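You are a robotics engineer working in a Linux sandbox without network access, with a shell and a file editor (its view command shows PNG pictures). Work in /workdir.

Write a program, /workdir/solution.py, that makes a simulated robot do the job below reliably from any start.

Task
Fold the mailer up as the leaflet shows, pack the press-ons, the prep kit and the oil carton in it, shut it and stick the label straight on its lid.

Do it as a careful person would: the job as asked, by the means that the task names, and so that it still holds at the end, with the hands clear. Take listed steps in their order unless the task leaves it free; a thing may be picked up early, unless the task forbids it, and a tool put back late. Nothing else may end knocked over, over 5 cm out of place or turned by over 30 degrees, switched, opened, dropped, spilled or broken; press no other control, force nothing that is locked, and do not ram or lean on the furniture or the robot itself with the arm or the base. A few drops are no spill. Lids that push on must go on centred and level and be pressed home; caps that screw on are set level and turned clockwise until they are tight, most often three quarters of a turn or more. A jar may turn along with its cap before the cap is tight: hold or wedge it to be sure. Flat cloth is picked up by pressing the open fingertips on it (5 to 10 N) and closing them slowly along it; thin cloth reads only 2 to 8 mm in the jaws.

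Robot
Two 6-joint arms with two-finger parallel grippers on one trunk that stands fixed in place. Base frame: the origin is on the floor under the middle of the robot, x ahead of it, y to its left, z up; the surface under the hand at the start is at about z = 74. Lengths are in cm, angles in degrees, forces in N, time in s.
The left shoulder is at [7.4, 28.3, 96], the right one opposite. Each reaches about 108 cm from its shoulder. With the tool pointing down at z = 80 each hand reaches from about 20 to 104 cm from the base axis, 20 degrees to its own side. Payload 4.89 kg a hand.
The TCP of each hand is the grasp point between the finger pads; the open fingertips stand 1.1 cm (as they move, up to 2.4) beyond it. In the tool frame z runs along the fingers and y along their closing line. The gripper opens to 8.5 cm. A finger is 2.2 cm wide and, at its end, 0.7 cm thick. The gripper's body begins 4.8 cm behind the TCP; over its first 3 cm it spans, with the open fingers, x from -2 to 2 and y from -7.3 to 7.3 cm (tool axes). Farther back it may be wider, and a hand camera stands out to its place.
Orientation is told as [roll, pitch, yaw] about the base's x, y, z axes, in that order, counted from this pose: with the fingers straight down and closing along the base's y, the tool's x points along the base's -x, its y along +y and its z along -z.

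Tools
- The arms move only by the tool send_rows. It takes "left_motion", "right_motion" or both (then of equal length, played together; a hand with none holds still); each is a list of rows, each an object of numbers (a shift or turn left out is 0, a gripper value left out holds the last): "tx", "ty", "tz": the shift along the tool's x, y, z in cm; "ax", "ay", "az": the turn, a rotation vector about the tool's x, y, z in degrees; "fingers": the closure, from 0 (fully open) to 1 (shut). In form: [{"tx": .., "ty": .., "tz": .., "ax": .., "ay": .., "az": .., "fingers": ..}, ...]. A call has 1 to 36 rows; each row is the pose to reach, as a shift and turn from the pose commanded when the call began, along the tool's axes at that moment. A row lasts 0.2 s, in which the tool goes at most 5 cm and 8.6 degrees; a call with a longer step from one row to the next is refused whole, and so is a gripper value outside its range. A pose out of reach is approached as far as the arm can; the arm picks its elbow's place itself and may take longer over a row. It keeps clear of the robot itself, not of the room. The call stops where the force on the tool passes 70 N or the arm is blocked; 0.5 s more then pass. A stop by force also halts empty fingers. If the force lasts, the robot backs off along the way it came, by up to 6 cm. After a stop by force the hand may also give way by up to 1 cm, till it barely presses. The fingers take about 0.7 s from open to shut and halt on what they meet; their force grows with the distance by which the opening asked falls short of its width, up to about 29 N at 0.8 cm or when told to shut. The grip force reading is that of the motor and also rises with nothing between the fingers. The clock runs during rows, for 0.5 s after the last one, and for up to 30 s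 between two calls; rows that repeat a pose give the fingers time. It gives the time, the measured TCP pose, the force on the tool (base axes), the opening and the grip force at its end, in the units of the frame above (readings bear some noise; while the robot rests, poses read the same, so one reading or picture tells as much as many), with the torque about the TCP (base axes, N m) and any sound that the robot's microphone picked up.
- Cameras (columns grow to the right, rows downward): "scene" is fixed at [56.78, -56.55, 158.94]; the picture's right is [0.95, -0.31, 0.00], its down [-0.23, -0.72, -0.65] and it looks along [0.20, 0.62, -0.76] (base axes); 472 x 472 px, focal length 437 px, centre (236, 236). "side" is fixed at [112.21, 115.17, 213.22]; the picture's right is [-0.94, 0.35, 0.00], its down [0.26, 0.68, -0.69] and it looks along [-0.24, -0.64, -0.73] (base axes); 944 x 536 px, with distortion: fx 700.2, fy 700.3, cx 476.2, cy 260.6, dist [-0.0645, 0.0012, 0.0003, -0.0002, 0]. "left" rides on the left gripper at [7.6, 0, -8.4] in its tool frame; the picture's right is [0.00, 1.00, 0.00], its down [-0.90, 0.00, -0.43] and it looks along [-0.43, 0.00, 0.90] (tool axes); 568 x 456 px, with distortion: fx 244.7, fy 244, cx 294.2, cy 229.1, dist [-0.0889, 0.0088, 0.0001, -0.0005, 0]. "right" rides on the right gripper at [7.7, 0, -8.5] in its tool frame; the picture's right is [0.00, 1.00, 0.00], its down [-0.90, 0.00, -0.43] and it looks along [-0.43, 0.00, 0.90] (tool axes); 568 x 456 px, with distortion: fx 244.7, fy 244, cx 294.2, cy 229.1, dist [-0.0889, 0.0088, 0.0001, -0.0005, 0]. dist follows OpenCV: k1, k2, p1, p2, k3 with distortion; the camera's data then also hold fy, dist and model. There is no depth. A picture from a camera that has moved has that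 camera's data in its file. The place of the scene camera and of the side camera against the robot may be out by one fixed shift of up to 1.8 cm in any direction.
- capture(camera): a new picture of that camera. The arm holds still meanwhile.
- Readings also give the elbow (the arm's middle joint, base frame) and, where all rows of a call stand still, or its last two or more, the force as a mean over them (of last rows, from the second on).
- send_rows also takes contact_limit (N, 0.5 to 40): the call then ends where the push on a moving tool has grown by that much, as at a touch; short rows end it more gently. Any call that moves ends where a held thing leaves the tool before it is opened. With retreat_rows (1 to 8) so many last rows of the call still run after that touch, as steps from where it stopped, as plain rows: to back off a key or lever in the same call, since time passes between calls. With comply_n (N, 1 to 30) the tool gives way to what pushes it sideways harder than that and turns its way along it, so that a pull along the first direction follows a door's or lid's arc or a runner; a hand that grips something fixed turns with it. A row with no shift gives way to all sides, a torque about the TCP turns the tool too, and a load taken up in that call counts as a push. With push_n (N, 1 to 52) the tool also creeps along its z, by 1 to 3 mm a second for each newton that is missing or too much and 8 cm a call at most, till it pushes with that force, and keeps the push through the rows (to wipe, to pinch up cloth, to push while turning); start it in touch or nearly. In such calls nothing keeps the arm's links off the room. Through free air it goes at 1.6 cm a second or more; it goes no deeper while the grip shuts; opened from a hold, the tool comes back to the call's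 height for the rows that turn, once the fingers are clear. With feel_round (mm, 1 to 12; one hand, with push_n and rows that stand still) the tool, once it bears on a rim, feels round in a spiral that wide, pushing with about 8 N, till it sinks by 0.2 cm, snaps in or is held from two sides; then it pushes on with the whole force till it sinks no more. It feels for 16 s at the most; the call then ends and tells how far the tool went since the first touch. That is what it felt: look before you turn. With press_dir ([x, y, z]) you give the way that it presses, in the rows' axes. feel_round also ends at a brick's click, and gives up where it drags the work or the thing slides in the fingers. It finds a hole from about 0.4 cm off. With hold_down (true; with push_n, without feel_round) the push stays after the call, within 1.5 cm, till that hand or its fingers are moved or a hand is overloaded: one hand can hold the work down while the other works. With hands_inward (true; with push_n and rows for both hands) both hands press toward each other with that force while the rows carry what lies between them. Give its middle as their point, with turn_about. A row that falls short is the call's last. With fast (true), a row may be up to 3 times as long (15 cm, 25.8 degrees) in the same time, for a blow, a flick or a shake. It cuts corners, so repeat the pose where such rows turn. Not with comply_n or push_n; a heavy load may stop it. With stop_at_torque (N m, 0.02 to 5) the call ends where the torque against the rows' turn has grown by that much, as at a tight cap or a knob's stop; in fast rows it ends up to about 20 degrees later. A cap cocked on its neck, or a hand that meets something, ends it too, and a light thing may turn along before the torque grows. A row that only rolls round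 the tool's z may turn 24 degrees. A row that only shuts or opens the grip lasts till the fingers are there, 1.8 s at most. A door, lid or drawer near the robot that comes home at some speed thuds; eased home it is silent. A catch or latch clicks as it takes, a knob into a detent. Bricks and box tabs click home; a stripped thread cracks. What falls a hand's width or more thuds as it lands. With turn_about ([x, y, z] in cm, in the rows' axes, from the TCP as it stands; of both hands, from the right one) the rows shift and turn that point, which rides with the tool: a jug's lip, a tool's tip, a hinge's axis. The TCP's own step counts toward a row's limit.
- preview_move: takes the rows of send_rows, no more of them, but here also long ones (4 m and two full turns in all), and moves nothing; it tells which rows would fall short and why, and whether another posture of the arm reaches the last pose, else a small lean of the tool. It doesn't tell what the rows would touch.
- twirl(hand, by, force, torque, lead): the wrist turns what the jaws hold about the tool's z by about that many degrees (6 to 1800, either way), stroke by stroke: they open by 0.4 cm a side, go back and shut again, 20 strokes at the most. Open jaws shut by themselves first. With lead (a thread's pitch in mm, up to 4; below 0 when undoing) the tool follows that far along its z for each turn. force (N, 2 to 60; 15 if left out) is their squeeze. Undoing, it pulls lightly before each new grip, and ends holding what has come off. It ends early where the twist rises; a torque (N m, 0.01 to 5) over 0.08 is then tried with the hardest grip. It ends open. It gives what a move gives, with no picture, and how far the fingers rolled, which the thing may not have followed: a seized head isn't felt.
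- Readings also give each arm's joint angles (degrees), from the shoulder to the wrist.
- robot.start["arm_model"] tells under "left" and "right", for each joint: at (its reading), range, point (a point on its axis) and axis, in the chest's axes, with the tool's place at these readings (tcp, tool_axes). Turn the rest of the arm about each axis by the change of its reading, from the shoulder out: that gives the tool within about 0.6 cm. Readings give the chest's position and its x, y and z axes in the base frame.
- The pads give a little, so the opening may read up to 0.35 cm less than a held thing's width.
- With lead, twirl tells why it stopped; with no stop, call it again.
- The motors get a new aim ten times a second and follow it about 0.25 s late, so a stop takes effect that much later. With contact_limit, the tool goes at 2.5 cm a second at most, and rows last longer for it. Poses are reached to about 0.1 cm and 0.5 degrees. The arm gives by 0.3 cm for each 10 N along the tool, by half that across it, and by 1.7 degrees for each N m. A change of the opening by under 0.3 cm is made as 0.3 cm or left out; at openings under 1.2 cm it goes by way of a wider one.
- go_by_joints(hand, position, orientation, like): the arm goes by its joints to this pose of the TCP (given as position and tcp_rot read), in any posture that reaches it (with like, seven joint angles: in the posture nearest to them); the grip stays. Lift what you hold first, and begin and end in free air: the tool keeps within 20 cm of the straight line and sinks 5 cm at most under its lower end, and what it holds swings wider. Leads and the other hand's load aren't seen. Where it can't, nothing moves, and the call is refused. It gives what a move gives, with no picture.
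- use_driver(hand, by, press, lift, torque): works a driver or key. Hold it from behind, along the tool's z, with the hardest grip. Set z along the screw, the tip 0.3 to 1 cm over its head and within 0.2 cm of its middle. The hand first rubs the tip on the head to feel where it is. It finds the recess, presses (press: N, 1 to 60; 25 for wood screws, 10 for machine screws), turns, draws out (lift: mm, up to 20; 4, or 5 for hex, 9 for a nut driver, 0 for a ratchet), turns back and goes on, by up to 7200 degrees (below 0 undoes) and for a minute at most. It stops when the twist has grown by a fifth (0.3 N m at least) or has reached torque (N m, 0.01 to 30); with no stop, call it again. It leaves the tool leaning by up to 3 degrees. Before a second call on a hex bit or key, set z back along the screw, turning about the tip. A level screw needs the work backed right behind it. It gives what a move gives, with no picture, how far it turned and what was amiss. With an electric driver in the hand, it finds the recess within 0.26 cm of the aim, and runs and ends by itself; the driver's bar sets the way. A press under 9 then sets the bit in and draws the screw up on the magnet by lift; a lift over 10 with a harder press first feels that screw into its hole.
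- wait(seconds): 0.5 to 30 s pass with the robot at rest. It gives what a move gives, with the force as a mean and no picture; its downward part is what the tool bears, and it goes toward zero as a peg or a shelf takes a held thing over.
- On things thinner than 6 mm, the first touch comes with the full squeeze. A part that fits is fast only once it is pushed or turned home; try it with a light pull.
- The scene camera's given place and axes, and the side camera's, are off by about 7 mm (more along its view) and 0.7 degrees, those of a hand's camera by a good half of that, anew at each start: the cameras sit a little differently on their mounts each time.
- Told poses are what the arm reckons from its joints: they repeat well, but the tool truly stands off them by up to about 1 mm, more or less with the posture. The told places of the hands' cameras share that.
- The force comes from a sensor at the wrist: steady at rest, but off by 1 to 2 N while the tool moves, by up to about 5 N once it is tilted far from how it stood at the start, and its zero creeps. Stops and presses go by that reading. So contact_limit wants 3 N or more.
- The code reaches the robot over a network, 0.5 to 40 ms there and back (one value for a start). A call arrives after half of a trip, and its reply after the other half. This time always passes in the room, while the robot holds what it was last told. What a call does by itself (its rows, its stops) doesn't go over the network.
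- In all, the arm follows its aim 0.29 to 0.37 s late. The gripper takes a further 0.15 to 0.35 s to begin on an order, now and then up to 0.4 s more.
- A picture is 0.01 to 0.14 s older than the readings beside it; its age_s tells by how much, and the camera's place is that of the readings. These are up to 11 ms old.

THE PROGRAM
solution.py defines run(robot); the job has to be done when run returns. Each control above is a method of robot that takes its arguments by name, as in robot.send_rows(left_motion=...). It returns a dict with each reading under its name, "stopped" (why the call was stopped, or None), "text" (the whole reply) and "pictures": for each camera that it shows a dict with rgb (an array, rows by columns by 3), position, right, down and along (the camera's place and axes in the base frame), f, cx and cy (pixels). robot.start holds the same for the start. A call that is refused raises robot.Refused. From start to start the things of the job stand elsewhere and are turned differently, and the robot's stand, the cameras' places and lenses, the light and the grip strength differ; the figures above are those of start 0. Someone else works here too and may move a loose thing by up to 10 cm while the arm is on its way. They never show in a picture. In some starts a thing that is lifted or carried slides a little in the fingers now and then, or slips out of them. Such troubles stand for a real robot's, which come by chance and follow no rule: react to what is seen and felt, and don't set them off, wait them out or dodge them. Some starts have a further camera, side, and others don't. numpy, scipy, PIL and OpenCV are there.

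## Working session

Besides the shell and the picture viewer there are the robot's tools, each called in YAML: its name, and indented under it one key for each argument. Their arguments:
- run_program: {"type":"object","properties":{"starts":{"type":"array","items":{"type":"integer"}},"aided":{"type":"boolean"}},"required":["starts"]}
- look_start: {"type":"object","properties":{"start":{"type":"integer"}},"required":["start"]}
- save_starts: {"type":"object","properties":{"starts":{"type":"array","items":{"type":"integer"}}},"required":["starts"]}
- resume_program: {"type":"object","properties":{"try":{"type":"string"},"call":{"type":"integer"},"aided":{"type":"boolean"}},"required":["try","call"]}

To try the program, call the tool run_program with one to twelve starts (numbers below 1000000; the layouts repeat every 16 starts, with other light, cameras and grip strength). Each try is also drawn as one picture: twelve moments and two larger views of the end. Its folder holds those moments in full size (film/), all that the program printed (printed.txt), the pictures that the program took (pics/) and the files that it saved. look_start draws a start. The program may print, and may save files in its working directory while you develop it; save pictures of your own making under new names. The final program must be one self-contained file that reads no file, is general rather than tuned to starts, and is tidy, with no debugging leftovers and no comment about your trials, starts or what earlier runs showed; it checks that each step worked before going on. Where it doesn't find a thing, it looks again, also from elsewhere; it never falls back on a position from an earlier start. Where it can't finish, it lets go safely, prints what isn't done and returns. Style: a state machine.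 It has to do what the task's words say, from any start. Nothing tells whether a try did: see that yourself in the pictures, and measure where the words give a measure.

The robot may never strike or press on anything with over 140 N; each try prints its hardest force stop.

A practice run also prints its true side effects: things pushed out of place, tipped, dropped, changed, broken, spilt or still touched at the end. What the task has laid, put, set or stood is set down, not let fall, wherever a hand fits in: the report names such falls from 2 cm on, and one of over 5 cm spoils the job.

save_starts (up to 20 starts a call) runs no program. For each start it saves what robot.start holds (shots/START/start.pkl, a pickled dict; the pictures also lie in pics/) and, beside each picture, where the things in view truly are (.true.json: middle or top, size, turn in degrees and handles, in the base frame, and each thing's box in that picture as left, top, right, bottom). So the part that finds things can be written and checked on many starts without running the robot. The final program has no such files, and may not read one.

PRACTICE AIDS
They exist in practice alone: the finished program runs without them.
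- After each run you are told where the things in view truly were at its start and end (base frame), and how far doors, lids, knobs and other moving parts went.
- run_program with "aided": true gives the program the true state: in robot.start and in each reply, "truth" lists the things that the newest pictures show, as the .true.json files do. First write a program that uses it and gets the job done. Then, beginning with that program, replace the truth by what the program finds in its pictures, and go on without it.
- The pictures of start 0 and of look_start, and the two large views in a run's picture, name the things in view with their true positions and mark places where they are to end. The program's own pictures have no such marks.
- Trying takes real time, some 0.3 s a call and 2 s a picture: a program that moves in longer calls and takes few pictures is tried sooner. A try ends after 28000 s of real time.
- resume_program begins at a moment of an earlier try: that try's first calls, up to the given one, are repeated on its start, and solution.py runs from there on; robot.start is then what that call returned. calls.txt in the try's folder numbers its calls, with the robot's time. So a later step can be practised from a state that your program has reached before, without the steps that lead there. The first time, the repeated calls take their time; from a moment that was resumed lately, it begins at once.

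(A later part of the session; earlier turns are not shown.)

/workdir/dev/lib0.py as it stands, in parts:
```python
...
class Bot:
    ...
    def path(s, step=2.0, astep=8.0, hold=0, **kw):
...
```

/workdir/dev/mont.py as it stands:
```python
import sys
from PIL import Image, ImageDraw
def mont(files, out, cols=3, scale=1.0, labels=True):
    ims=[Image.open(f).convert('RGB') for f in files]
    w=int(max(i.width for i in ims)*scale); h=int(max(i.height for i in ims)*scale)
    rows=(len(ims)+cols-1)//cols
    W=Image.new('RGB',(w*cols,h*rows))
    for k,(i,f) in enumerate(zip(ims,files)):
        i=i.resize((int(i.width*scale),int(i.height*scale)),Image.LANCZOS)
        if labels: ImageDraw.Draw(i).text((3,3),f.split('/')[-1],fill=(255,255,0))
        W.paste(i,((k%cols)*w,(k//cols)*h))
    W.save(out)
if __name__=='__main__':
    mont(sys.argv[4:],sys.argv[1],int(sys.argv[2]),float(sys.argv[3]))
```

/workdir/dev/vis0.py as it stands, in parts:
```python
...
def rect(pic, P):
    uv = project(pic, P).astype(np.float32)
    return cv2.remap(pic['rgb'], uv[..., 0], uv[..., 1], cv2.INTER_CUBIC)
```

View /workdir/v/scenes.png

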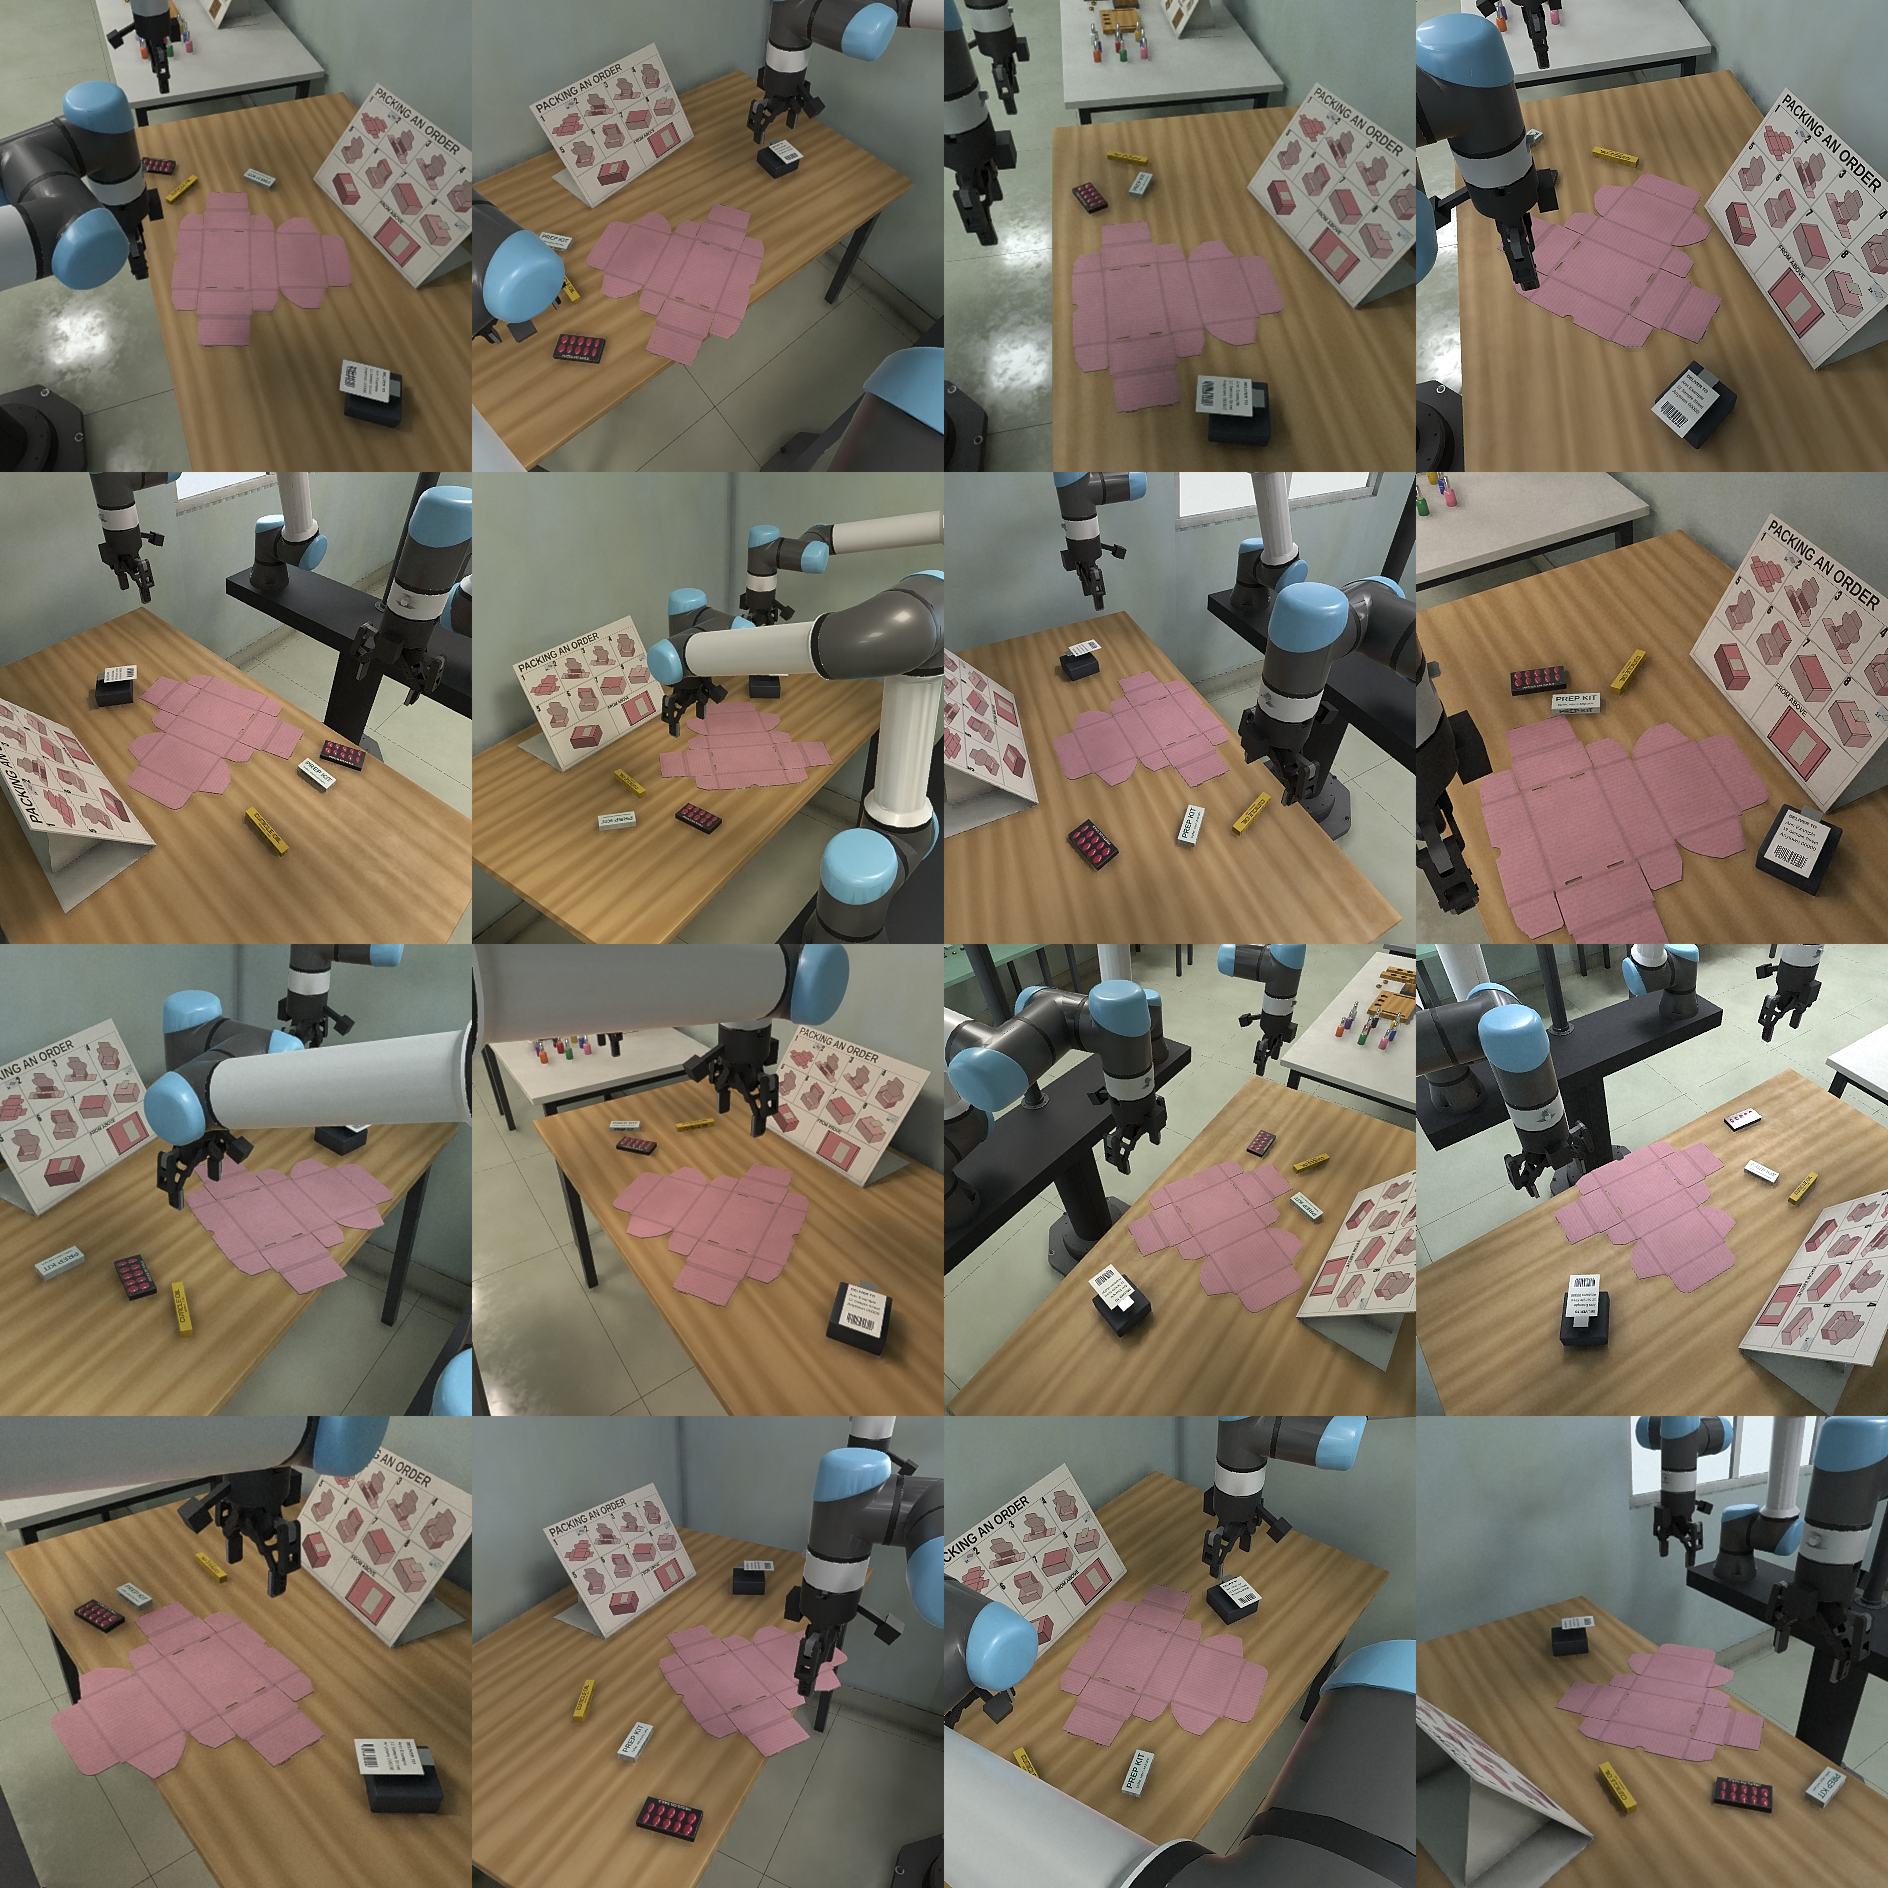

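```bash
cd /workdir && python3 dev/mont.py v/a.png 2 1.6 runs/002_start0/pics/010_left.png runs/002_start0/pics/020_right.png runs/002_start0/pics/023_right.png runs/012_start6/pics/006_left.png; cat dev/vis0.py dev/base0.py; tail -60 runs/011_start6/solution.py
```

```text
import numpy as np, cv2, pickle
def project(pic, P):
    P = np.asarray(P, float); d = P - pic['position']
    z = d @ pic['along']; x = d @ pic['right'] / z; y = d @ pic['down'] / z
    k = pic.get('dist', np.zeros(5)); r2 = x * x + y * y; g = 1 + k[0] * r2 + k[1] * r2 * r2
    xd = x * g + 2 * k[2] * x * y + k[3] * (r2 + 2 * x * x); yd = y * g + k[2] * (r2 + 2 * y * y) + 2 * k[3] * x * y
    uv = np.stack([pic['f'] * xd + pic['cx'], pic.get('fy', pic['f']) * yd + pic['cy']], -1)
    uv[(z <= 0.1) | (r2 > 3.5)] = -1e4
    return uv
def rect(pic, P):
    uv = project(pic, P).astype(np.float32)
    return cv2.remap(pic['rgb'], uv[..., 0], uv[..., 1], cv2.INTER_CUBIC)
import numpy as np, cv2, pickle
from scipy.spatial.transform import Rotation as Rot
R0 = np.diag([-1., 1., -1.])
def rpy2R(r): return Rot.from_euler('xyz', r, degrees=True).as_matrix() @ R0
def R2rpy(R): return Rot.from_matrix(R @ R0).as_euler('xyz', degrees=True)
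def ray(pic, uv):
    uv = np.asarray(uv, float).reshape(-1, 2)
    K = np.array([[pic['f'], 0, pic['cx']], [0, pic.get('fy', pic['f']), pic['cy']], [0, 0, 1.]])
    n = cv2.undistortPoints(uv.reshape(-1, 1, 2), K, np.array(pic.get('dist', [0.] * 5), float)).reshape(-1, 2)
    return n[:, :1] * pic['right'] + n[:, 1:] * pic['down'] + pic['along']
def onplane(pic, uv, z):
    d = ray(pic, uv); p = np.array(pic['position'])
    return p + d * ((z - p[2]) / d[:, 2:])
                p0, Ra = s.cmd[h]; m = []
                for p, R, f in rows[h][i:i + 36]:
                    t = Ra.T @ (p - p0); a = lg(Ra.T @ R)
                    m.append(dict(tx=float(t[0]), ty=float(t[1]), tz=float(t[2]), ax=float(a[0]), ay=float(a[1]), az=float(a[2]), fingers=float(min(1, max(0, f)))))
                args[h + '_motion'] = m
            t0 = time.time()
            o = s.r.send_rows(**args, **kw); s.note(o); s.dt = time.time() - t0
            for h in ways:
                e = rows[h][i:i + 36][-1]; s.cmd[h] = e[:2]; s.fing[h] = e[2]
            if o['stopped'] or 'push_n' in kw:
                if o['stopped']: print('STOP', o['stopped'][8:60])
                for h in ways: s.sync(h)
                if o['stopped']: break
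        return o
    def press(s, h, n=25):
        return s.path(**{h: [s.cmd[h]]}, hold=4, push_n=n, hold_down=True, press_dir=[float(v) for v in s.cmd[h][1].T @ A(0, 0, -1)])
    def cap(s, c):
        o = s.r.capture(camera=c); s.note(o); return o['pictures'][c]
    def angles(s):
        t = s.last; t = t['things'] if isinstance(t, dict) else t
        return ' '.join(f"{''.join(w[0] for w in x['name'].split()[1:]) if x['name'] != 'mailer lid' else 'lid'}={x['now']:.0f}" for x in t if 'now' in x)
    def say(s, tag, M=None, hands=('right',), only=None):
        out = f"[{tag}] t={s.o['clock']:.0f} "
        for h in hands:
            p, R = s.pose(h); tip = p + R[:, 2] * tipz(s.o[h + '_width']); F = np.array(s.o[h + '_ft_force'])
            if M: tip = M.inv(tip); F = M.R.T @ F
            out += f"{h[0].upper()} {np.round(tip, 2).tolist()} F{np.round(F, 1).tolist()} w{s.o[h + '_width']:.2f} "
        m = s.truth['mailer']
        print(out + f"| {m['centre']} {m['yaw']:.0f} {m['tilt']} | " + ' '.join(a for a in s.angles().split() if not only or a.split('=')[0] in only.split()))
class Frame:
    def __init__(s, c, yaw): s.c = A(c[0], c[1], 74.0); s.yaw = yaw; s.R = Rz(yaw)
    def p(s, *a): return s.c + s.R @ np.array(a if len(a) == 3 else a[0], float)
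    def inv(s, p): return s.R.T @ (np.array(p) - s.c)
    def tool(s, tip, z, y, f=1.0):
        z = unit(z); y = np.array(y, float); y = unit(y - z * (y @ z)); R = s.R @ np.c_[np.cross(y, z), y, z]
        return (s.p(tip) - R[:, 2] * tipz(8.5 * (1 - f)), R, f)
def run(robot):
    b = Bot(robot)
    m = b.truth['mailer']; M = Frame(m['centre'], m['yaw'])
    log = []
    def cap(h):
        p = b.cap(h); log.append((h, p, b.pose('left'), b.pose('right'), b.o['left_width'], b.o['right_width']))
    def view(h, at, d, yaw, pitch=15):
        R = Rz(yaw) @ Ry(pitch) @ R0
        cam = M.p(at[0], at[1], d) - Rz(yaw) @ A(d * np.tan(np.radians(25.5 - pitch - 12)), 0, 0)
        b.jump(h, cam - R @ A(7.6, 0, -8.4), R); cap(h)
    b.jump('right', [55, -45, 105], R0)
    for yaw in (0, -80, 80): view('left', (0, 7), 38, yaw)
    for at, yaw in (((-14, 0), 0), ((0, 0), 0), ((14, 0), 0), ((9, -8), 0), ((9, 11), 0), ((8, 21), 0), ((0, 26), 0), ((0,-9), 0)): view('left', at, 18, yaw)
    b.jump('left', [55, 45, 105], R0)
    for yaw in (0, -80, 80): view('right', (0, 7), 38, yaw)
    # look at the left gripper with the right camera
    R = Rz(90) @ Ry(-64) @ R0
    b.jump('right', A(62, -22, 92) - R @ A(7.6, 0, -8.4), R)
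    for yaw in (0, 90):
        b.jump('left', [62, 5, 92], Rz(yaw) @ R0)
        for f in (0, 0.5, 1):
            b.path(left=[b.cmd['left'] + (f,)], hold=5); cap('right')
            if yaw == 0: cap('left')
    pickle.dump(log, open('calib6.pkl', 'wb'))
```

View /workdir/v/a.png

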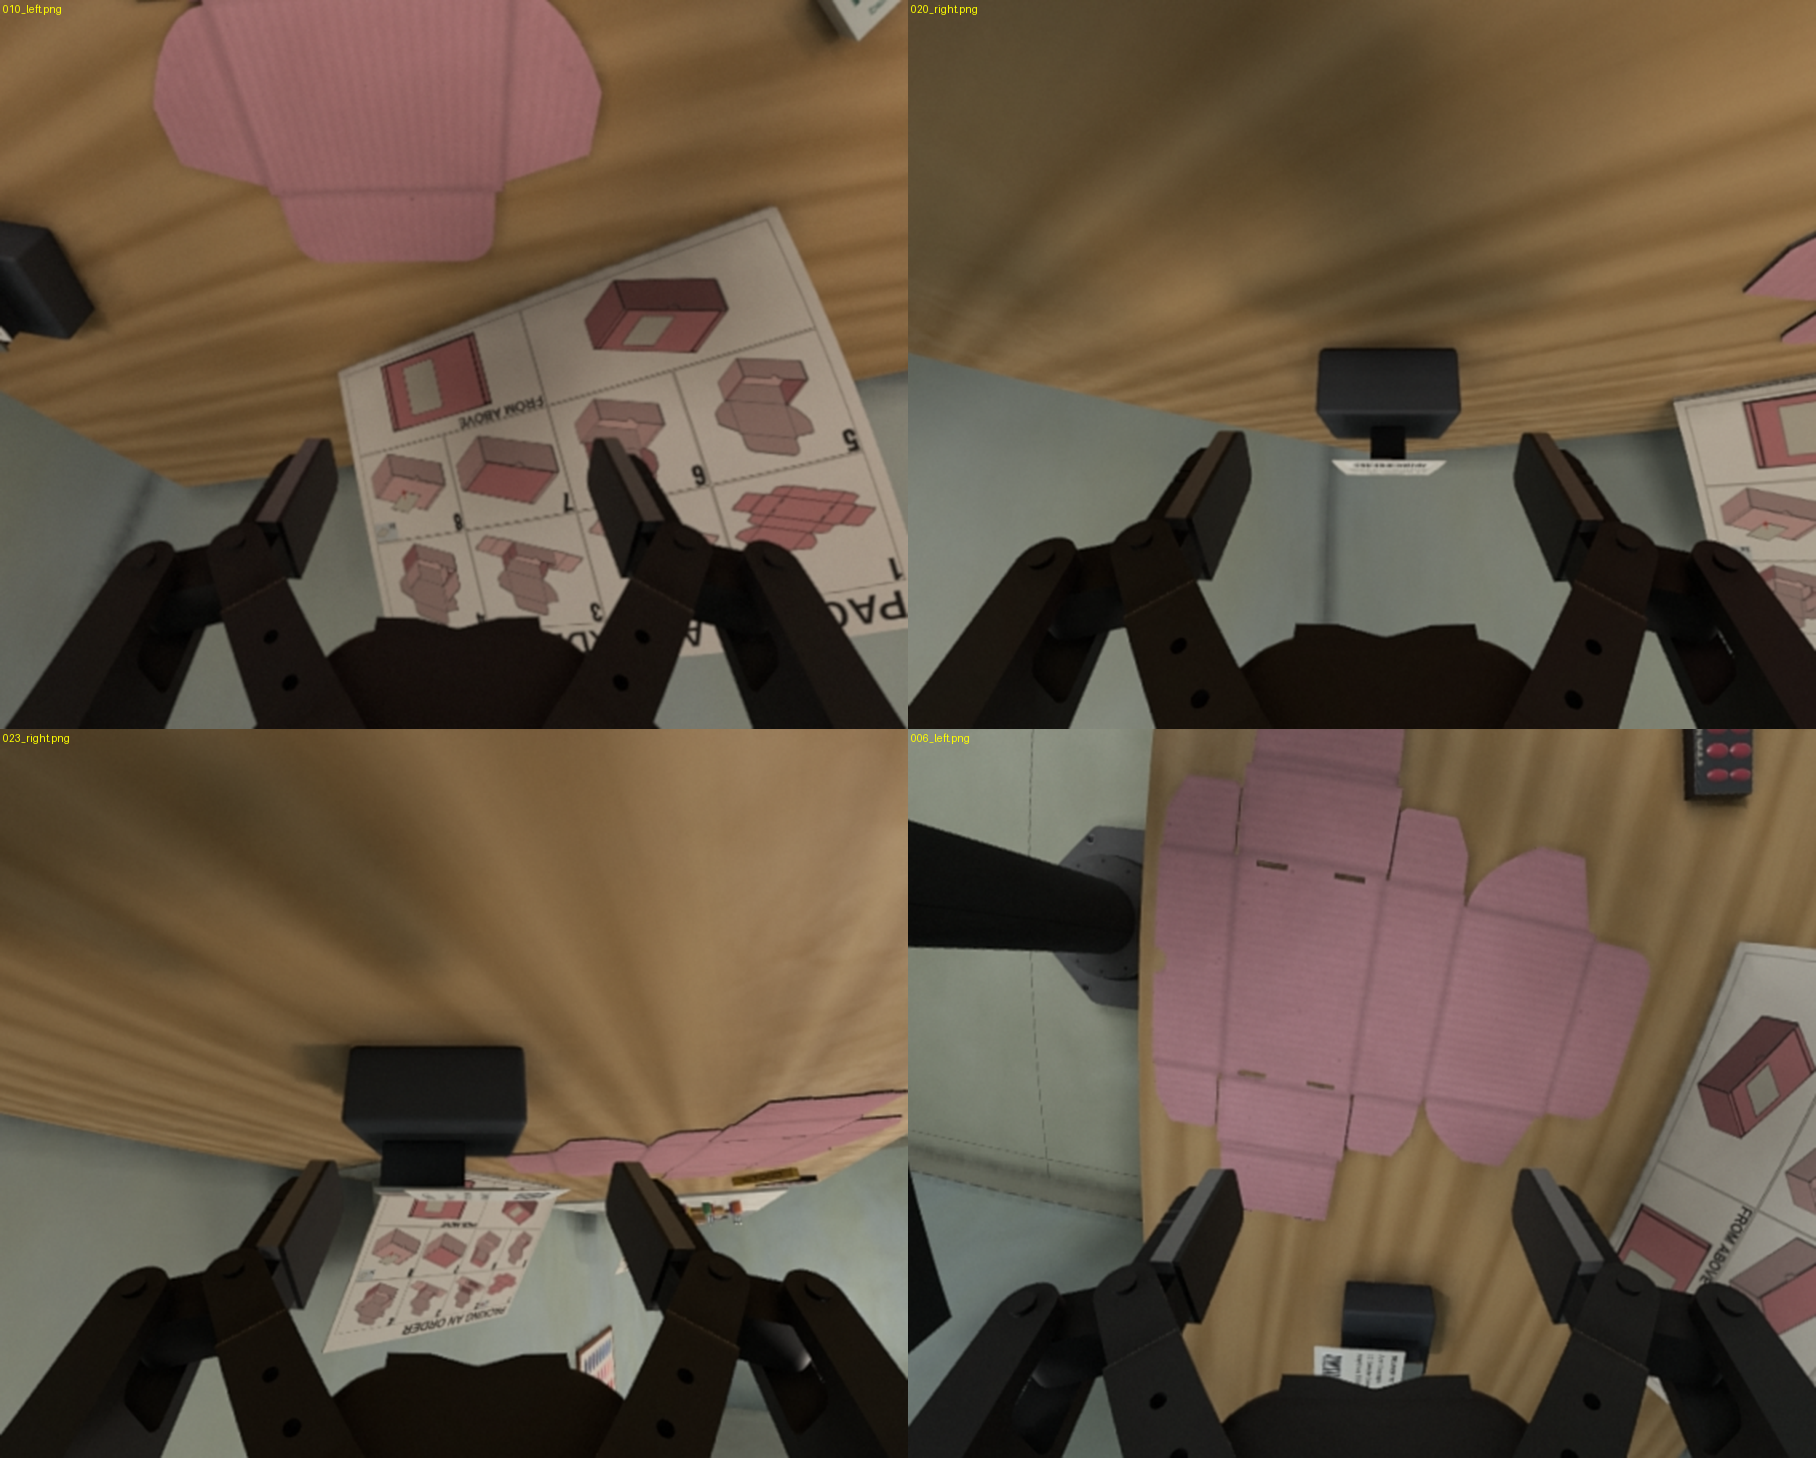

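```bash
cd /workdir
python3 - <<'E'
import pickle,numpy as np,cv2,sys
sys.path.insert(0,'dev')
from vis0 import *
from base0 import *
log=pickle.load(open('runs/012_start6/calib6.pkl','rb'))
out=[]
for i,(h,p,L,R,lw,rw) in enumerate(log):
    if h=='right' and i>=14 and (lw<0.5 or 3<lw<6):
        c,Rl=L
        # plane through the left TCP facing the camera
        s=14; u=np.arange(-14,14,1/s); v=np.arange(-24,5,1/s)
        U,V=np.meshgrid(u,v)
        P=c+U[...,None]*np.array([1,0,0])+V[...,None]*np.array([0,0,-1])
        im=rect(p,P).copy()
        im=np.clip(255*(im/255.)**0.6,0,255).astype(np.uint8)
        for g in range(-14,14,2): cv2.line(im,(int((g+14)*s),0),(int((g+14)*s),im.shape[0]),(255,255,0) if g==0 else (120,160,120),1)
        for g in range(-24,5,2): cv2.line(im,(0,int((g+24)*s)),(im.shape[1],int((g+24)*s)),(255,255,0) if g==0 else (120,160,120),1)
        out.append(im); print(i,lw,np.round(Rl[:,0],2))
cv2.imwrite('v/a.png',np.hstack(out)[...,::-1])
E
python3 - <<'E'
import json,glob
for s in range(16):
    T={}
    for f in glob.glob(f'/workdir/shots/{s}/pics/*.true.json'):
        for t in json.load(open(f))['things']: T[t['name']]=t
    print(s,' '.join(f"{n[:6]}({T[n]['centre'][0]:.0f},{T[n]['centre'][1]:.0f},{T[n]['yaw']:.0f})" for n in ('mailer','press-ons','prep kit','oil carton','label') if n in T))
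E
```

```text
15 0.0 [-1.  0.  0.]
18 4.28 [ 0. -1.  0.]
19 0.0 [ 0. -1.  0.]
0 mailer(75,6,-108) press-(65,44,152) prep k(92,29,131) oil ca(70,31,37) label(90,-34,-123)
1 mailer(59,4,-58) press-(60,37,-135) prep k(90,29,-142) oil ca(77,32,-179) label(74,-37,-97)
2 mailer(72,-10,-91) press-(66,24,-68) prep k(79,26,63) oil ca(77,39,151) label(84,-36,-106)
3 mailer(64,-4,-45) press-(54,27,161) prep k(54,41,-138) oil ca(74,29,142) label(70,-36,-59)
4 mailer(64,-8,-73) press-(52,24,112) prep k(61,24,88) oil ca(80,25,83) label(77,-32,-123)
5 mailer(57,-2,-135) press-(52,26,-179) prep k(66,38,49) oil ca(73,26,-13) label(71,-38,-54)
6 mailer(60,-5,-90) press-(90,21,-73) prep k(70,27,-135) oil ca(57,31,19) label(71,-39,-85)
7 mailer(73,-12,-98) press-(81,20,-20) prep k(85,11,-28) oil ca(97,13,-145) label(95,-34,-62)
8 mailer(61,2,154) press-(70,32,-30) prep k(83,38,77) oil ca(57,33,-42) label(59,-33,-104)
9 mailer(72,-7,33) press-(66,34,-52) prep k(68,45,-33) oil ca(85,34,-14) label(70,-41,-58)
10 mailer(60,-0,-119) press-(60,28,90) prep k(81,13,159) oil ca(76,28,-121) label(55,-35,-103)
11 mailer(63,-16,-95) press-(60,23,-98) prep k(78,12,17) oil ca(88,17,100) label(82,-44,-125)
12 mailer(57,-1,93) press-(45,27,107) prep k(54,29,-80) oil ca(74,29,88) label(63,-35,-125)
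13 mailer(72,18,147) press-(65,55,12) prep k(79,44,-81) oil ca(96,39,-62) label(84,-25,-64)
14 mailer(71,-3,106) press-(48,40,-155) prep k(51,18,-69) oil ca(67,31,162) label(60,-28,-111)
15 mailer(69,-4,125) press-(71,24,-50) prep k(58,32,8) oil ca(88,9,-97) label(68,-40,-115)
```

View /workdir/v/a.png

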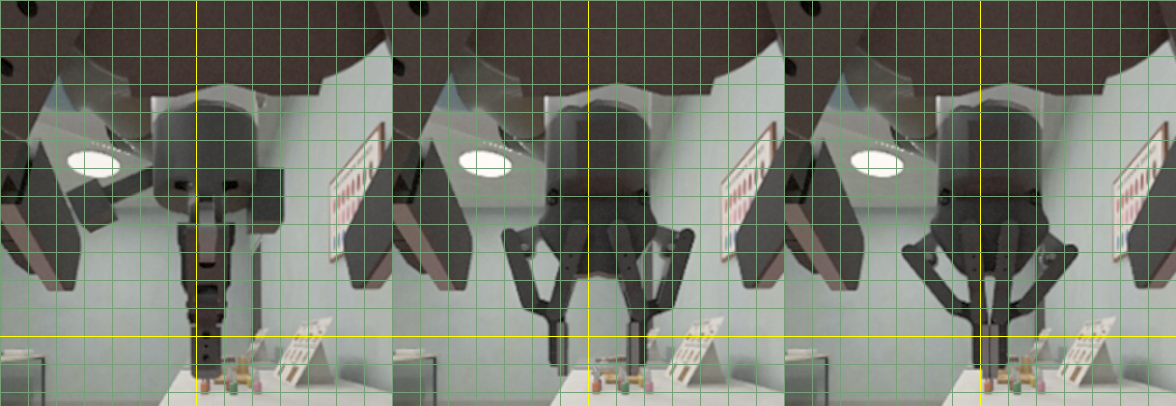

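```bash
cd /workdir && for r in 008 009 010; do echo "== $r"; sed -n '/^def run/,$p' runs/${r}_start6/solution.py; head -c 2500 runs/${r}_start6/printed.txt; done; cat dev/kin.py | head -5; python3 - <<'E'
import pickle
s=pickle.load(open('/workdir/shots/6/start.pkl','rb'))
print([k for k in s])
print(s['arm_model']['left'])
import numpy as np
for i in range(16):
    s=pickle.load(open(f'/workdir/shots/{i}/start.pkl','rb'))
    print(i,s['left_position'],s['right_position'],s.get('chest position',s.get('chest_position')),list(s['pictures']))
E
```

```text
== 008
def run(robot):
    b = Bot(robot)
    m = b.truth['mailer']; M = Frame(m['centre'], m['yaw'])
    say = lambda t, h='right': b.say(t, M, (h,), only='fw')
    z = [0, 0, -1]; y = [-1, 0, 0]
    b.path(left=[M.tool([0, 0, 12], z, y, 0), M.tool([0, 0, 1.], z, y, 0)], step=4)
    b.path(left=[M.tool([0, 0, -1], z, y, 0)], step=0.2, contact_limit=4)
    b.path(left=[b.cmd['left']], hold=3, push_n=8); say('press', 'left')
    p, R = b.cmd['left']
    b.path(left=[(p + A(3, 0, 0), R)], step=0.3, push_n=8); say('drag', 'left')
    p, R = b.cmd['left']
    b.path(left=[(p, Rz(20) @ R)], astep=3, push_n=8); say('twist', 'left'); print(b.o['left_moment'])
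    p, R = b.cmd['left']
    b.path(left=[(p + A(-2, 0, 0), Rz(-20) @ R)], astep=3, push_n=8); say('twist', 'left')
    p, R = b.cmd['left']
    b.path(left=[(p + A(0, 0, 5), R)]); say('up', 'left')
    m = b.truth['mailer']; M = Frame(m['centre'], m['yaw'])
    z = [1, 0, -1]; y = [-1, 0, 0]
    b.path(left=[M.tool([1.5, 3, 8], z, y), M.tool([1.5, 3, 1.5], z, y)], step=4)
    b.path(left=[M.tool([1.5, 3, -1], z, y)], step=0.2, contact_limit=4)
    b.press('left', 45)
    say('hold', 'left')
    z = [0, 0, -1]; y = [-1, 0, 0]
    X = 2; r = 6.45; e = -13.4
    b.path(right=[M.tool([X, -14.5, 12], z, y), M.tool([X, -14.5, 1], z, y)], step=4)
    b.path(right=[M.tool([X, -14.5, 0.03], z, y), M.tool([X, e, 0.03], z, y)], step=0.2); say('push')
    a0 = 0
    for a in (0, 10, 20, 30, 40, 50, 60):
        p, R = b.cmd['right']
        d = M.R @ A(0, r * (np.cos(np.radians(a0)) - np.cos(np.radians(a))), r * (np.sin(np.radians(a)) - np.sin(np.radians(a0))))
        pd = R.T @ M.R @ A(0, np.cos(np.radians(a0)), -np.sin(np.radians(a0)))
        b.path(right=[(p + d, R)], step=0.2, hold=3 if a == 0 else 0, push_n=16, press_dir=[float(v) for v in pd]); say(f'a{a}'); a0 = a
    b.path(right=[M.tool([X, -14.5, 6], z, y)], step=.5); say(f'rel')
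    X = 6
    z = [0, 1, -1]
    def at(a, r=4.5):
        c, s = np.cos(np.radians(a)), np.sin(np.radians(a))
        return M.tool([X, -5.9 - r * c - 0.15 * s - .8, r * s - .15 * c + .15 - .8], z, y)
    b.path(right=[M.tool([X, -14.5, 1.2], z, y)], step=2); say('under')
    for top in (75, 90):
        b.path(right=[at(a) for a in range(30, top + 1, 5)], step=1, hold=3); say(f'at{top}')
        b.path(right=[at(a) for a in range(top, 29, -10)], step=2); say(f'rel{top}')
    b.path(right=[at(a) for a in range(30, 91, 5)], step=1); say(f'at90')
    b.note(robot.wait(seconds=10)); say('waited')
    b.path(right=[at(a) for a in range(90, 29, -10)], step=2); say(f'rel')
    b.note(robot.wait(seconds=10)); say('waited')
    for top in (105, 120, 135, 150):
        b.path(right=[at(a, 5) for a in range(60, top + 1, 5)], step=1, hold=3); say(f'at{top}')
        b.path(right=[at(a, 5) for a in range(top, 49, -10)], step=2); say(f'rel{top}')
    b.note(robot.wait(seconds=30)); say('waited')
    b.cap('right')
STOP in row 7 (left hand): the force on the tool changed 
[press] t=7 L [-0.04, -0.01, 0.25] F[-1.1, -2.6, 8.6] w8.55 | [60.0, -4.8, 74.1] -90 0 | fw=0
[drag] t=10 L [0.03, 2.92, 0.25] F[0.1, -4.3, 9.0] w8.60 | [62.5, -4.9, 74.1] -90 0 | fw=0
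[twist] t=12 L [-0.01, 3.08, 0.22] F[-0.4, 0.9, 7.2] w8.60 | [62.5, -4.9, 74.1] -90 0 | fw=0
[0.09, 0.06, -0.21]
[twist] t=14 L [0.05, 1.17, 0.23] F[0.2, 3.0, 7.0] w8.65 | [61.8, -4.8, 74.1] -92 0 | fw=0
[up] t=15 L [-0.01, 0.97, 4.86] F[0.3, -0.3, 0.2] w8.53 | [61.8, -4.8, 74.1] -92 0 | fw=0
STOP in row 6 (left hand): the force on the tool changed 
[hold] t=21 L [1.49, 2.8, 0.58] F[-2.9, -11.3, 44.6] w0.00 | [61.8, -4.8, 74.1] -92 0 | fw=0
[push] t=28 R [1.98, -13.46, 0.02] F[-0.5, -4.4, 0.6] w0.00 | [61.8, -4.8, 74.1] -92 0 | fw=-0
[a0] t=29 R [2.01, -13.4, -0.0] F[0.4, -13.8, 1.6] w0.00 | [61.9, -4.8, 74.1] -92 0 | fw=-0
[a10] t=31 R [2.03, -13.21, 0.96] F[0.5, -13.8, -1.0] w0.00 | [62.0, -4.8, 74.1] -92 0 | fw=8
[a20] t=33 R [2.0, -12.91, 2.05] F[1.3, -13.9, -1.1] w0.00 | [62.0, -4.8, 74.1] -92 0 | fw=18
[a30] t=35 R [2.02, -12.41, 3.18] F[1.3, -15.6, 2.9] w0.00 | [62.0, -4.8, 74.1] -92 0 | fw=29
[a40] t=36 R [2.02, -11.67, 4.29] F[0.8, -12.0, 4.1] w0.00 | [62.1, -4.8, 74.1] -92 0 | fw=41
[a50] t=38 R [1.99, -10.72, 5.18] F[2.2, -11.7, 8.0] w0.00 | [62.1, -4.8, 74.1] -92 0 | fw=52
[a60] t=40 R [2.01, -9.56, 5.89] F[2.7, -9.2, 10.5] w0.00 | [62.1, -4.8, 74.1] -92 0 | fw=64
[rel] t=43 R [1.98, -14.3, 5.6] F[-0.0, 0.1, -0.1] w0.00 | [62.1, -4.8, 74.1] -92 0 | fw=29
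[under] t=45 R [6.0, -14.28, 0.83] F[-1.6, -3.1, -0.5] w0.00 | [62.1, -4.8, 74.1] -92 0 | fw=29
[at75] t=49 R [5.98, -7.95, 3.31] F[-1.9, -7.3, -0.1] w0.00 | [62.1, -4.8, 74.1] -92 0 | fw=70
[rel75] t=50 R [5.97, -10.23, 1.4] F[-1.3, -1.9, 0.1] w0.00 | [62.1, -4.8, 74.1] -92 0 | fw=35
[at90] t=54 R [5.98, -6.71, 3.56] F[-1.2, -7.7, 1.1] w0.00 | [62.1, -4.8, 74.1] -92 0 | fw=87
[rel90] t=56 R [5.96, -10.43, 1.04] F[-1.7, -2.1, 0.0] w0.00 | [62.1, -4.8, 74.1] -92 0 | fw=43
[at90] t=60 R [6.02, -6.72, 3.54] F[-1.2, -7.0, 0.6] w0.00 | [62.1, -4.8, 74.1] -92 0 | fw=87
[waited] t=70 R [6.02, -6.7, 3.54] F[-1.5, -6.5, 0.4] w0.00 | [62.1, -4.8, 74.1] -92 0 | fw=87
[rel] t=72 R [5.97, -10.47, 1.06] F[-2.0, -2.9, 0.3] w0.00 | [62.1, -4.8, 74.1] -92 0 | fw=50
[waited] t=83 R [5.98, -10.47, 1.05] F[-2.0, -2.5, -0.2] w0.00 | [62.1, -4.8, 74.1] -92 0 | fw=50
[at105] t=86 R [5.98, -5.36, 3.9] F[-2.7, -6.1, 0.3] w0.00 | [62.1, -4.8, 74.1] -92 0 | fw=104
[rel105] t=88 R [6== 009
def run(robot):
    b = Bot(robot)
    M = Frame([62.1, -4.8], -92)
    say = lambda t, h='right': b.say(t, M, (h,), only='fw rfe')
    X = 6; y = [-1, 0, 0]
    z = [0, 1, -1]
    def at(a, r=4.5):
        c, s = np.cos(np.radians(a)), np.sin(np.radians(a))
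        return M.tool([X, -5.9 - r * c - 0.15 * s - .8, r * s - .15 * c + .15 - .8], z, y)
    b.path(right=[M.tool([X, -14.5, 1.2], z, y)], step=2); say('under')
    b.path(right=[at(a) for a in range(30, 61, 5)], step=1)
    for T in (0, 0, 3, 5, 10, 20, 30, 60, 120):
        b.path(right=[at(a, 5) for a in range(60, 131, 5)], step=1, hold=3)
        t = T
        while t > 0: b.note(robot.wait(seconds=min(t, 30))); t -= 30
        say(f'held{T}')
        b.path(right=[at(a, 5) for a in range(130, 49, -10)], step=2); say(f'rel')
    b.note(robot.wait(seconds=30)); say('waited')
    b.note(robot.wait(seconds=30)); say('waited')
[under] t=46 R [5.96, -14.54, 1.16] F[-1.7, -2.7, -0.4] w0.00 | [62.1, -4.8, 74.1] -92 0 | rfe=0 fw=29
[held0] t=53 R [5.93, -3.64, 3.35] F[-0.4, -5.5, 1.5] w0.00 | [62.1, -4.8, 74.1] -92 0 | rfe=0 fw=129
[rel] t=55 R [5.99, -10.03, 3.09] F[-1.4, -2.3, 0.1] w0.00 | [62.1, -4.8, 74.1] -92 0 | rfe=0 fw=67
[held0] t=59 R [5.95, -3.71, 3.34] F[-1.0, -5.2, 2.4] w0.00 | [62.1, -4.8, 74.1] -92 0 | rfe=0 fw=128
[rel] t=62 R [5.93, -10.05, 3.1] F[-0.9, -2.2, 0.0] w0.00 | [62.1, -4.8, 74.1] -92 0 | rfe=0 fw=71
[held3] t=70 R [5.95, -3.7, 3.32] F[-0.8, -4.2, 3.0] w0.00 | [62.1, -4.8, 74.1] -92 0 | rfe=0 fw=128
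[rel] t=72 R [5.95, -10.02, 3.05] F[-2.2, -2.6, -0.6] w0.00 | [62.1, -4.8, 74.1] -92 0 | rfe=0 fw=75
[held5] t=82 R [5.93, -3.65, 3.31] F[-2.7, -4.9, 1.5] w0.00 | [62.1, -4.8, 74.1] -92 0 | rfe=0 fw=129
[rel] t=84 R [5.96, -9.99, 3.06] F[-1.1, -2.0, -0.5] w0.00 | [62.1, -4.8, 74.1] -92 0 | rfe=0 fw=76
[held10] t=99 R [5.94, -3.68, 3.31] F[-1.5, -4.3, 2.6] w0.00 | [62.1, -4.8, 74.1] -92 0 | rfe=0 fw=128
[rel] t=102 R [6.03, -10.03, 3.06] F[-1.5, -2.6, 0.0] w0.00 | [62.1, -4.8, 74.1] -92 0 | rfe=0 fw=76
[held20] t=126 R [5.93, -3.67, 3.28] F[-0.8, -3.8, 1.9] w0.00 | [62.1, -4.8, 74.1] -92 0 | rfe=0 fw=129
[rel] t=129 R [5.95, -10.05, 3.07] F[-1.5, -2.7, -0.5] w0.00 | [62.1, -4.8, 74.1] -92 0 | rfe=0 fw=76
[held30] t=164 R [5.94, -3.64, 3.33] F[-1.7, -5.1, 1.1] w0.00 | [62.1, -4.8, 74.1] -92 0 | rfe=0 fw=128
[rel] t=166 R [5.99, -10.01, 3.11] F[-1.6, -2.9, 0.2] w0.00 | [62.1, -4.8, 74.1] -92 0 | rfe=0 fw=76
[held60] t=232 R [5.96, -3.68, 3.3] F[-1.3, -4.3, 2.2] w0.00 | [62.1, -4.8, 74.1] -92 0 | rfe=0 fw=128
[rel] t=234 R [5.98, -10.06, 3.11] F[-1.1, -2.9, -0.5] w0.00 | [62.1, -4.8, 74.1] -92 0 | rfe=0 fw=76
[held120] t=360 R [5.93, -3.67, 3.28] F[-1.5, -4.6, 2.0] w0.00 | [62.1, -4.8, 74.1] -92 0 | rfe=0 fw=128
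[rel] t=363 R [6.0, -10.02, 3.12] F[-2.2, -2.6, 0.0] w0.00 | [62.1, -4.8, 74.1] -92 0 | rfe=0 fw=76
[waited] t=393 R [6.01, -10.01, 3.11] F[-2.0, -3.2, -0.1] w0.00 | [62.1, -4.8, 74.1] -92 0 | rfe=0 fw=76
[waited] t=424 R [6.01, -10.01, 3.11] F[-1.9, -2.7, -0.3] w0.00 | [62.1, -4.8, 74.1] -92 0 | rfe=0 fw=76
== 010
def run(robot):
    b = Bot(robot)
    m = b.truth['mailer']; M = Frame(m['centre'], m['yaw'])
    log = []
    def cap(h):
        p = b.cap(h); log.append((h, p, b.pose('left'), b.pose('right'), b.o['left_width'], b.o['right_width']))
    def view(h, at, d, yaw, pitch=15):
        R = Rz(yaw) @ Ry(pitch) @ R0
        cam = M.p(at[0], at[1], d) - Rz(yaw) @ A(d * np.tan(np.radians(25.5 - pitch - 12)), 0, 0)
        b.jump(h, cam - R @ A(7.6, 0, -8.4), R); cap(h)
    b.jump('right', [55, -45, 105], R0)
    for yaw in (0, -80, 80): view('left', (0, 7), 38, yaw)
    for at, yaw in (((-14, 0), 0), ((0, 0), 0), ((14, 0), 0), ((9, -8), 0), ((9, 11), 0), ((8, 21), 0), ((0, 26), 0), ((0,-9), 0)): view('left', at, 18, yaw)
    b.jump('left', [55, 45, 105], R0)
    for yaw in (0, -80, 80): view('right', (0, 7), 38, yaw)
    # look at the left gripper with the right camera
    R = Rz(90) @ Ry(-64) @ R0
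    b.jump('right', A(62, -22, 92) - R @ A(7.6, 0, -8.4), R)
    for yaw in (0, 90):
        b.jump('left', [62, 5, 92], Rz(yaw) @ R0)
        for f in (0, 0.5, 1):
            b.path(left=[b.cmd['left'] + (f,)], hold=5); cap('right')
            if yaw == 0: cap('left')
    pickle.dump(log, open('calib6.pkl', 'wb'))
Traceback (most recent call last):
  File "solution.py", line 93, in run
    m = b.truth['mailer']; M = Frame(m['centre'], m['yaw'])
        ~~~~~~~^^^^^^^^^^
KeyError: 'mailer'
UPPER, FORE, SIDE, WRIST, REACH_TOOL = 42.5, 39.2, 13.4, 10.0, 24.2
def ik(h, p, R):
    """joint angles (6) and link points for the elbow-up posture, or None"""
    sg = 1 if h == 'left' else -1
    base = A(6, 42 * sg, 96); z = R[:, 2]
['stopped', 'text', 'clock', 'left_position', 'left_tcp_rot', 'left_ft_force', 'left_moment', 'left_width', 'left_grasp_force', 'left_joint angles', 'left_elbow', 'right_position', 'right_tcp_rot', 'right_ft_force', 'right_moment', 'right_width', 'right_grasp_force', 'right_joint angles', 'right_elbow', 'chest position', 'chest axes', 'pictures', 'arm_model']
{'at': [-9.35, 12.02, 0.0, 99.6, 111.63, 89.98, -9.37], 'range': [[-170.0, 170.0], [-95.0, 112.0], [0.0, 0.0], [2.0, 164.0], [-66.0, 273.0], [-170.0, 170.0], [-175.0, 175.0]], 'point': [[6.0, 42.0, 0.0], [8.24, 28.38, 0.0], [8.24, 28.38, 0.0], [14.85, 42.75, 41.57], [50.8, 48.67, 27.12], [52.87, 36.14, 27.12], [62.74, 37.76, 17.12]], 'axis': [[0.0, 0.0, -1.0], [-0.1625, 0.9867, 0.0], [0.0, 0.0, 0.0], [-0.1625, 0.9867, 0.0], [0.1625, -0.9867, 0.0], [0.9867, 0.1625, 0.0001], [-0.0002, 0.0004, 1.0]], 'slides': [False, False, False, False, False, False, False], 'tcp': [62.74, 37.75, 2.92], 'tool_axes': [[-1.0, 0.0004, -0.0002], [0.0004, 1.0, -0.0004], [0.0002, -0.0004, -1.0]]}
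0 [68.55, 34.98, 106.67] [55.39, -8.56, 101.0] [-0.01, -0.01, 96.0] ['scene', 'right', 'left', 'side']
1 [54.93, 41.23, 102.29] [61.74, -17.25, 105.44] [0.0, -0.0, 96.01] ['scene', 'right', 'left', 'side']
2 [52.75, 27.09, 101.17] [53.61, -16.28, 106.42] [-0.0, 0.0, 96.01] ['scene', 'right', 'left', 'side']
3 [60.88, 31.56, 102.7] [52.26, -20.27, 102.95] [0.01, -0.01, 96.0] ['scene', 'right', 'left', 'side']
4 [57.29, 30.27, 104.54] [69.56, -28.44, 104.49] [-0.02, -0.01, 96.0] ['scene', 'right', 'left', 'side']
5 [54.56, 25.36, 100.24] [62.33, -14.3, 102.88] [-0.01, -0.01, 96.01] ['scene', 'right', 'left', 'side']
6 [62.76, 37.73, 98.92] [69.41, -24.92, 103.61] [0.01, -0.01, 95.99] ['scene', 'right', 'left', 'side']
7 [52.19, 20.27, 102.73] [55.7, -31.26, 108.41] [0.01, -0.02, 96.0] ['scene', 'right', 'left', 'side']
8 [55.49, 30.47, 100.41] [61.36, -10.48, 104.02] [-0.01, -0.02, 96.0] ['scene', 'right', 'left', 'side']
9 [65.35, 43.91, 99.4] [64.01, -14.67, 105.85] [0.0, 0.01, 95.98] ['scene', 'right', 'left', 'side']
10 [55.55, 32.85, 98.74] [52.81, -18.69, 106.58] [-0.01, 0.01, 95.99] ['scene', 'right', 'left', 'side']
11 [66.01, 21.51, 107.26] [69.83, -38.55, 102.18] [-0.01, 0.0, 96.0] ['scene', 'right', 'left', 'side']
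12 [66.84, 43.47, 108.18] [53.91, -15.51, 104.98] [0.0, 0.02, 95.98] ['scene', 'right', 'left', 'side']
13 [48.78, 37.26, 99.93] [55.77, -5.47, 108.05] [-0.01, -0.0, 96.0] ['scene', 'right', 'left', 'side']
14 [65.03, 33.71, 101.71] [54.39, -13.43, 104.01] [-0.01, -0.01, 96.0] ['scene', 'right', 'left', 'side']
15 [68.13, 28.91, 104.76] [53.3, -17.49, 103.07] [0.0, -0.0, 96.01] ['scene', 'right', 'left', 'side']
```

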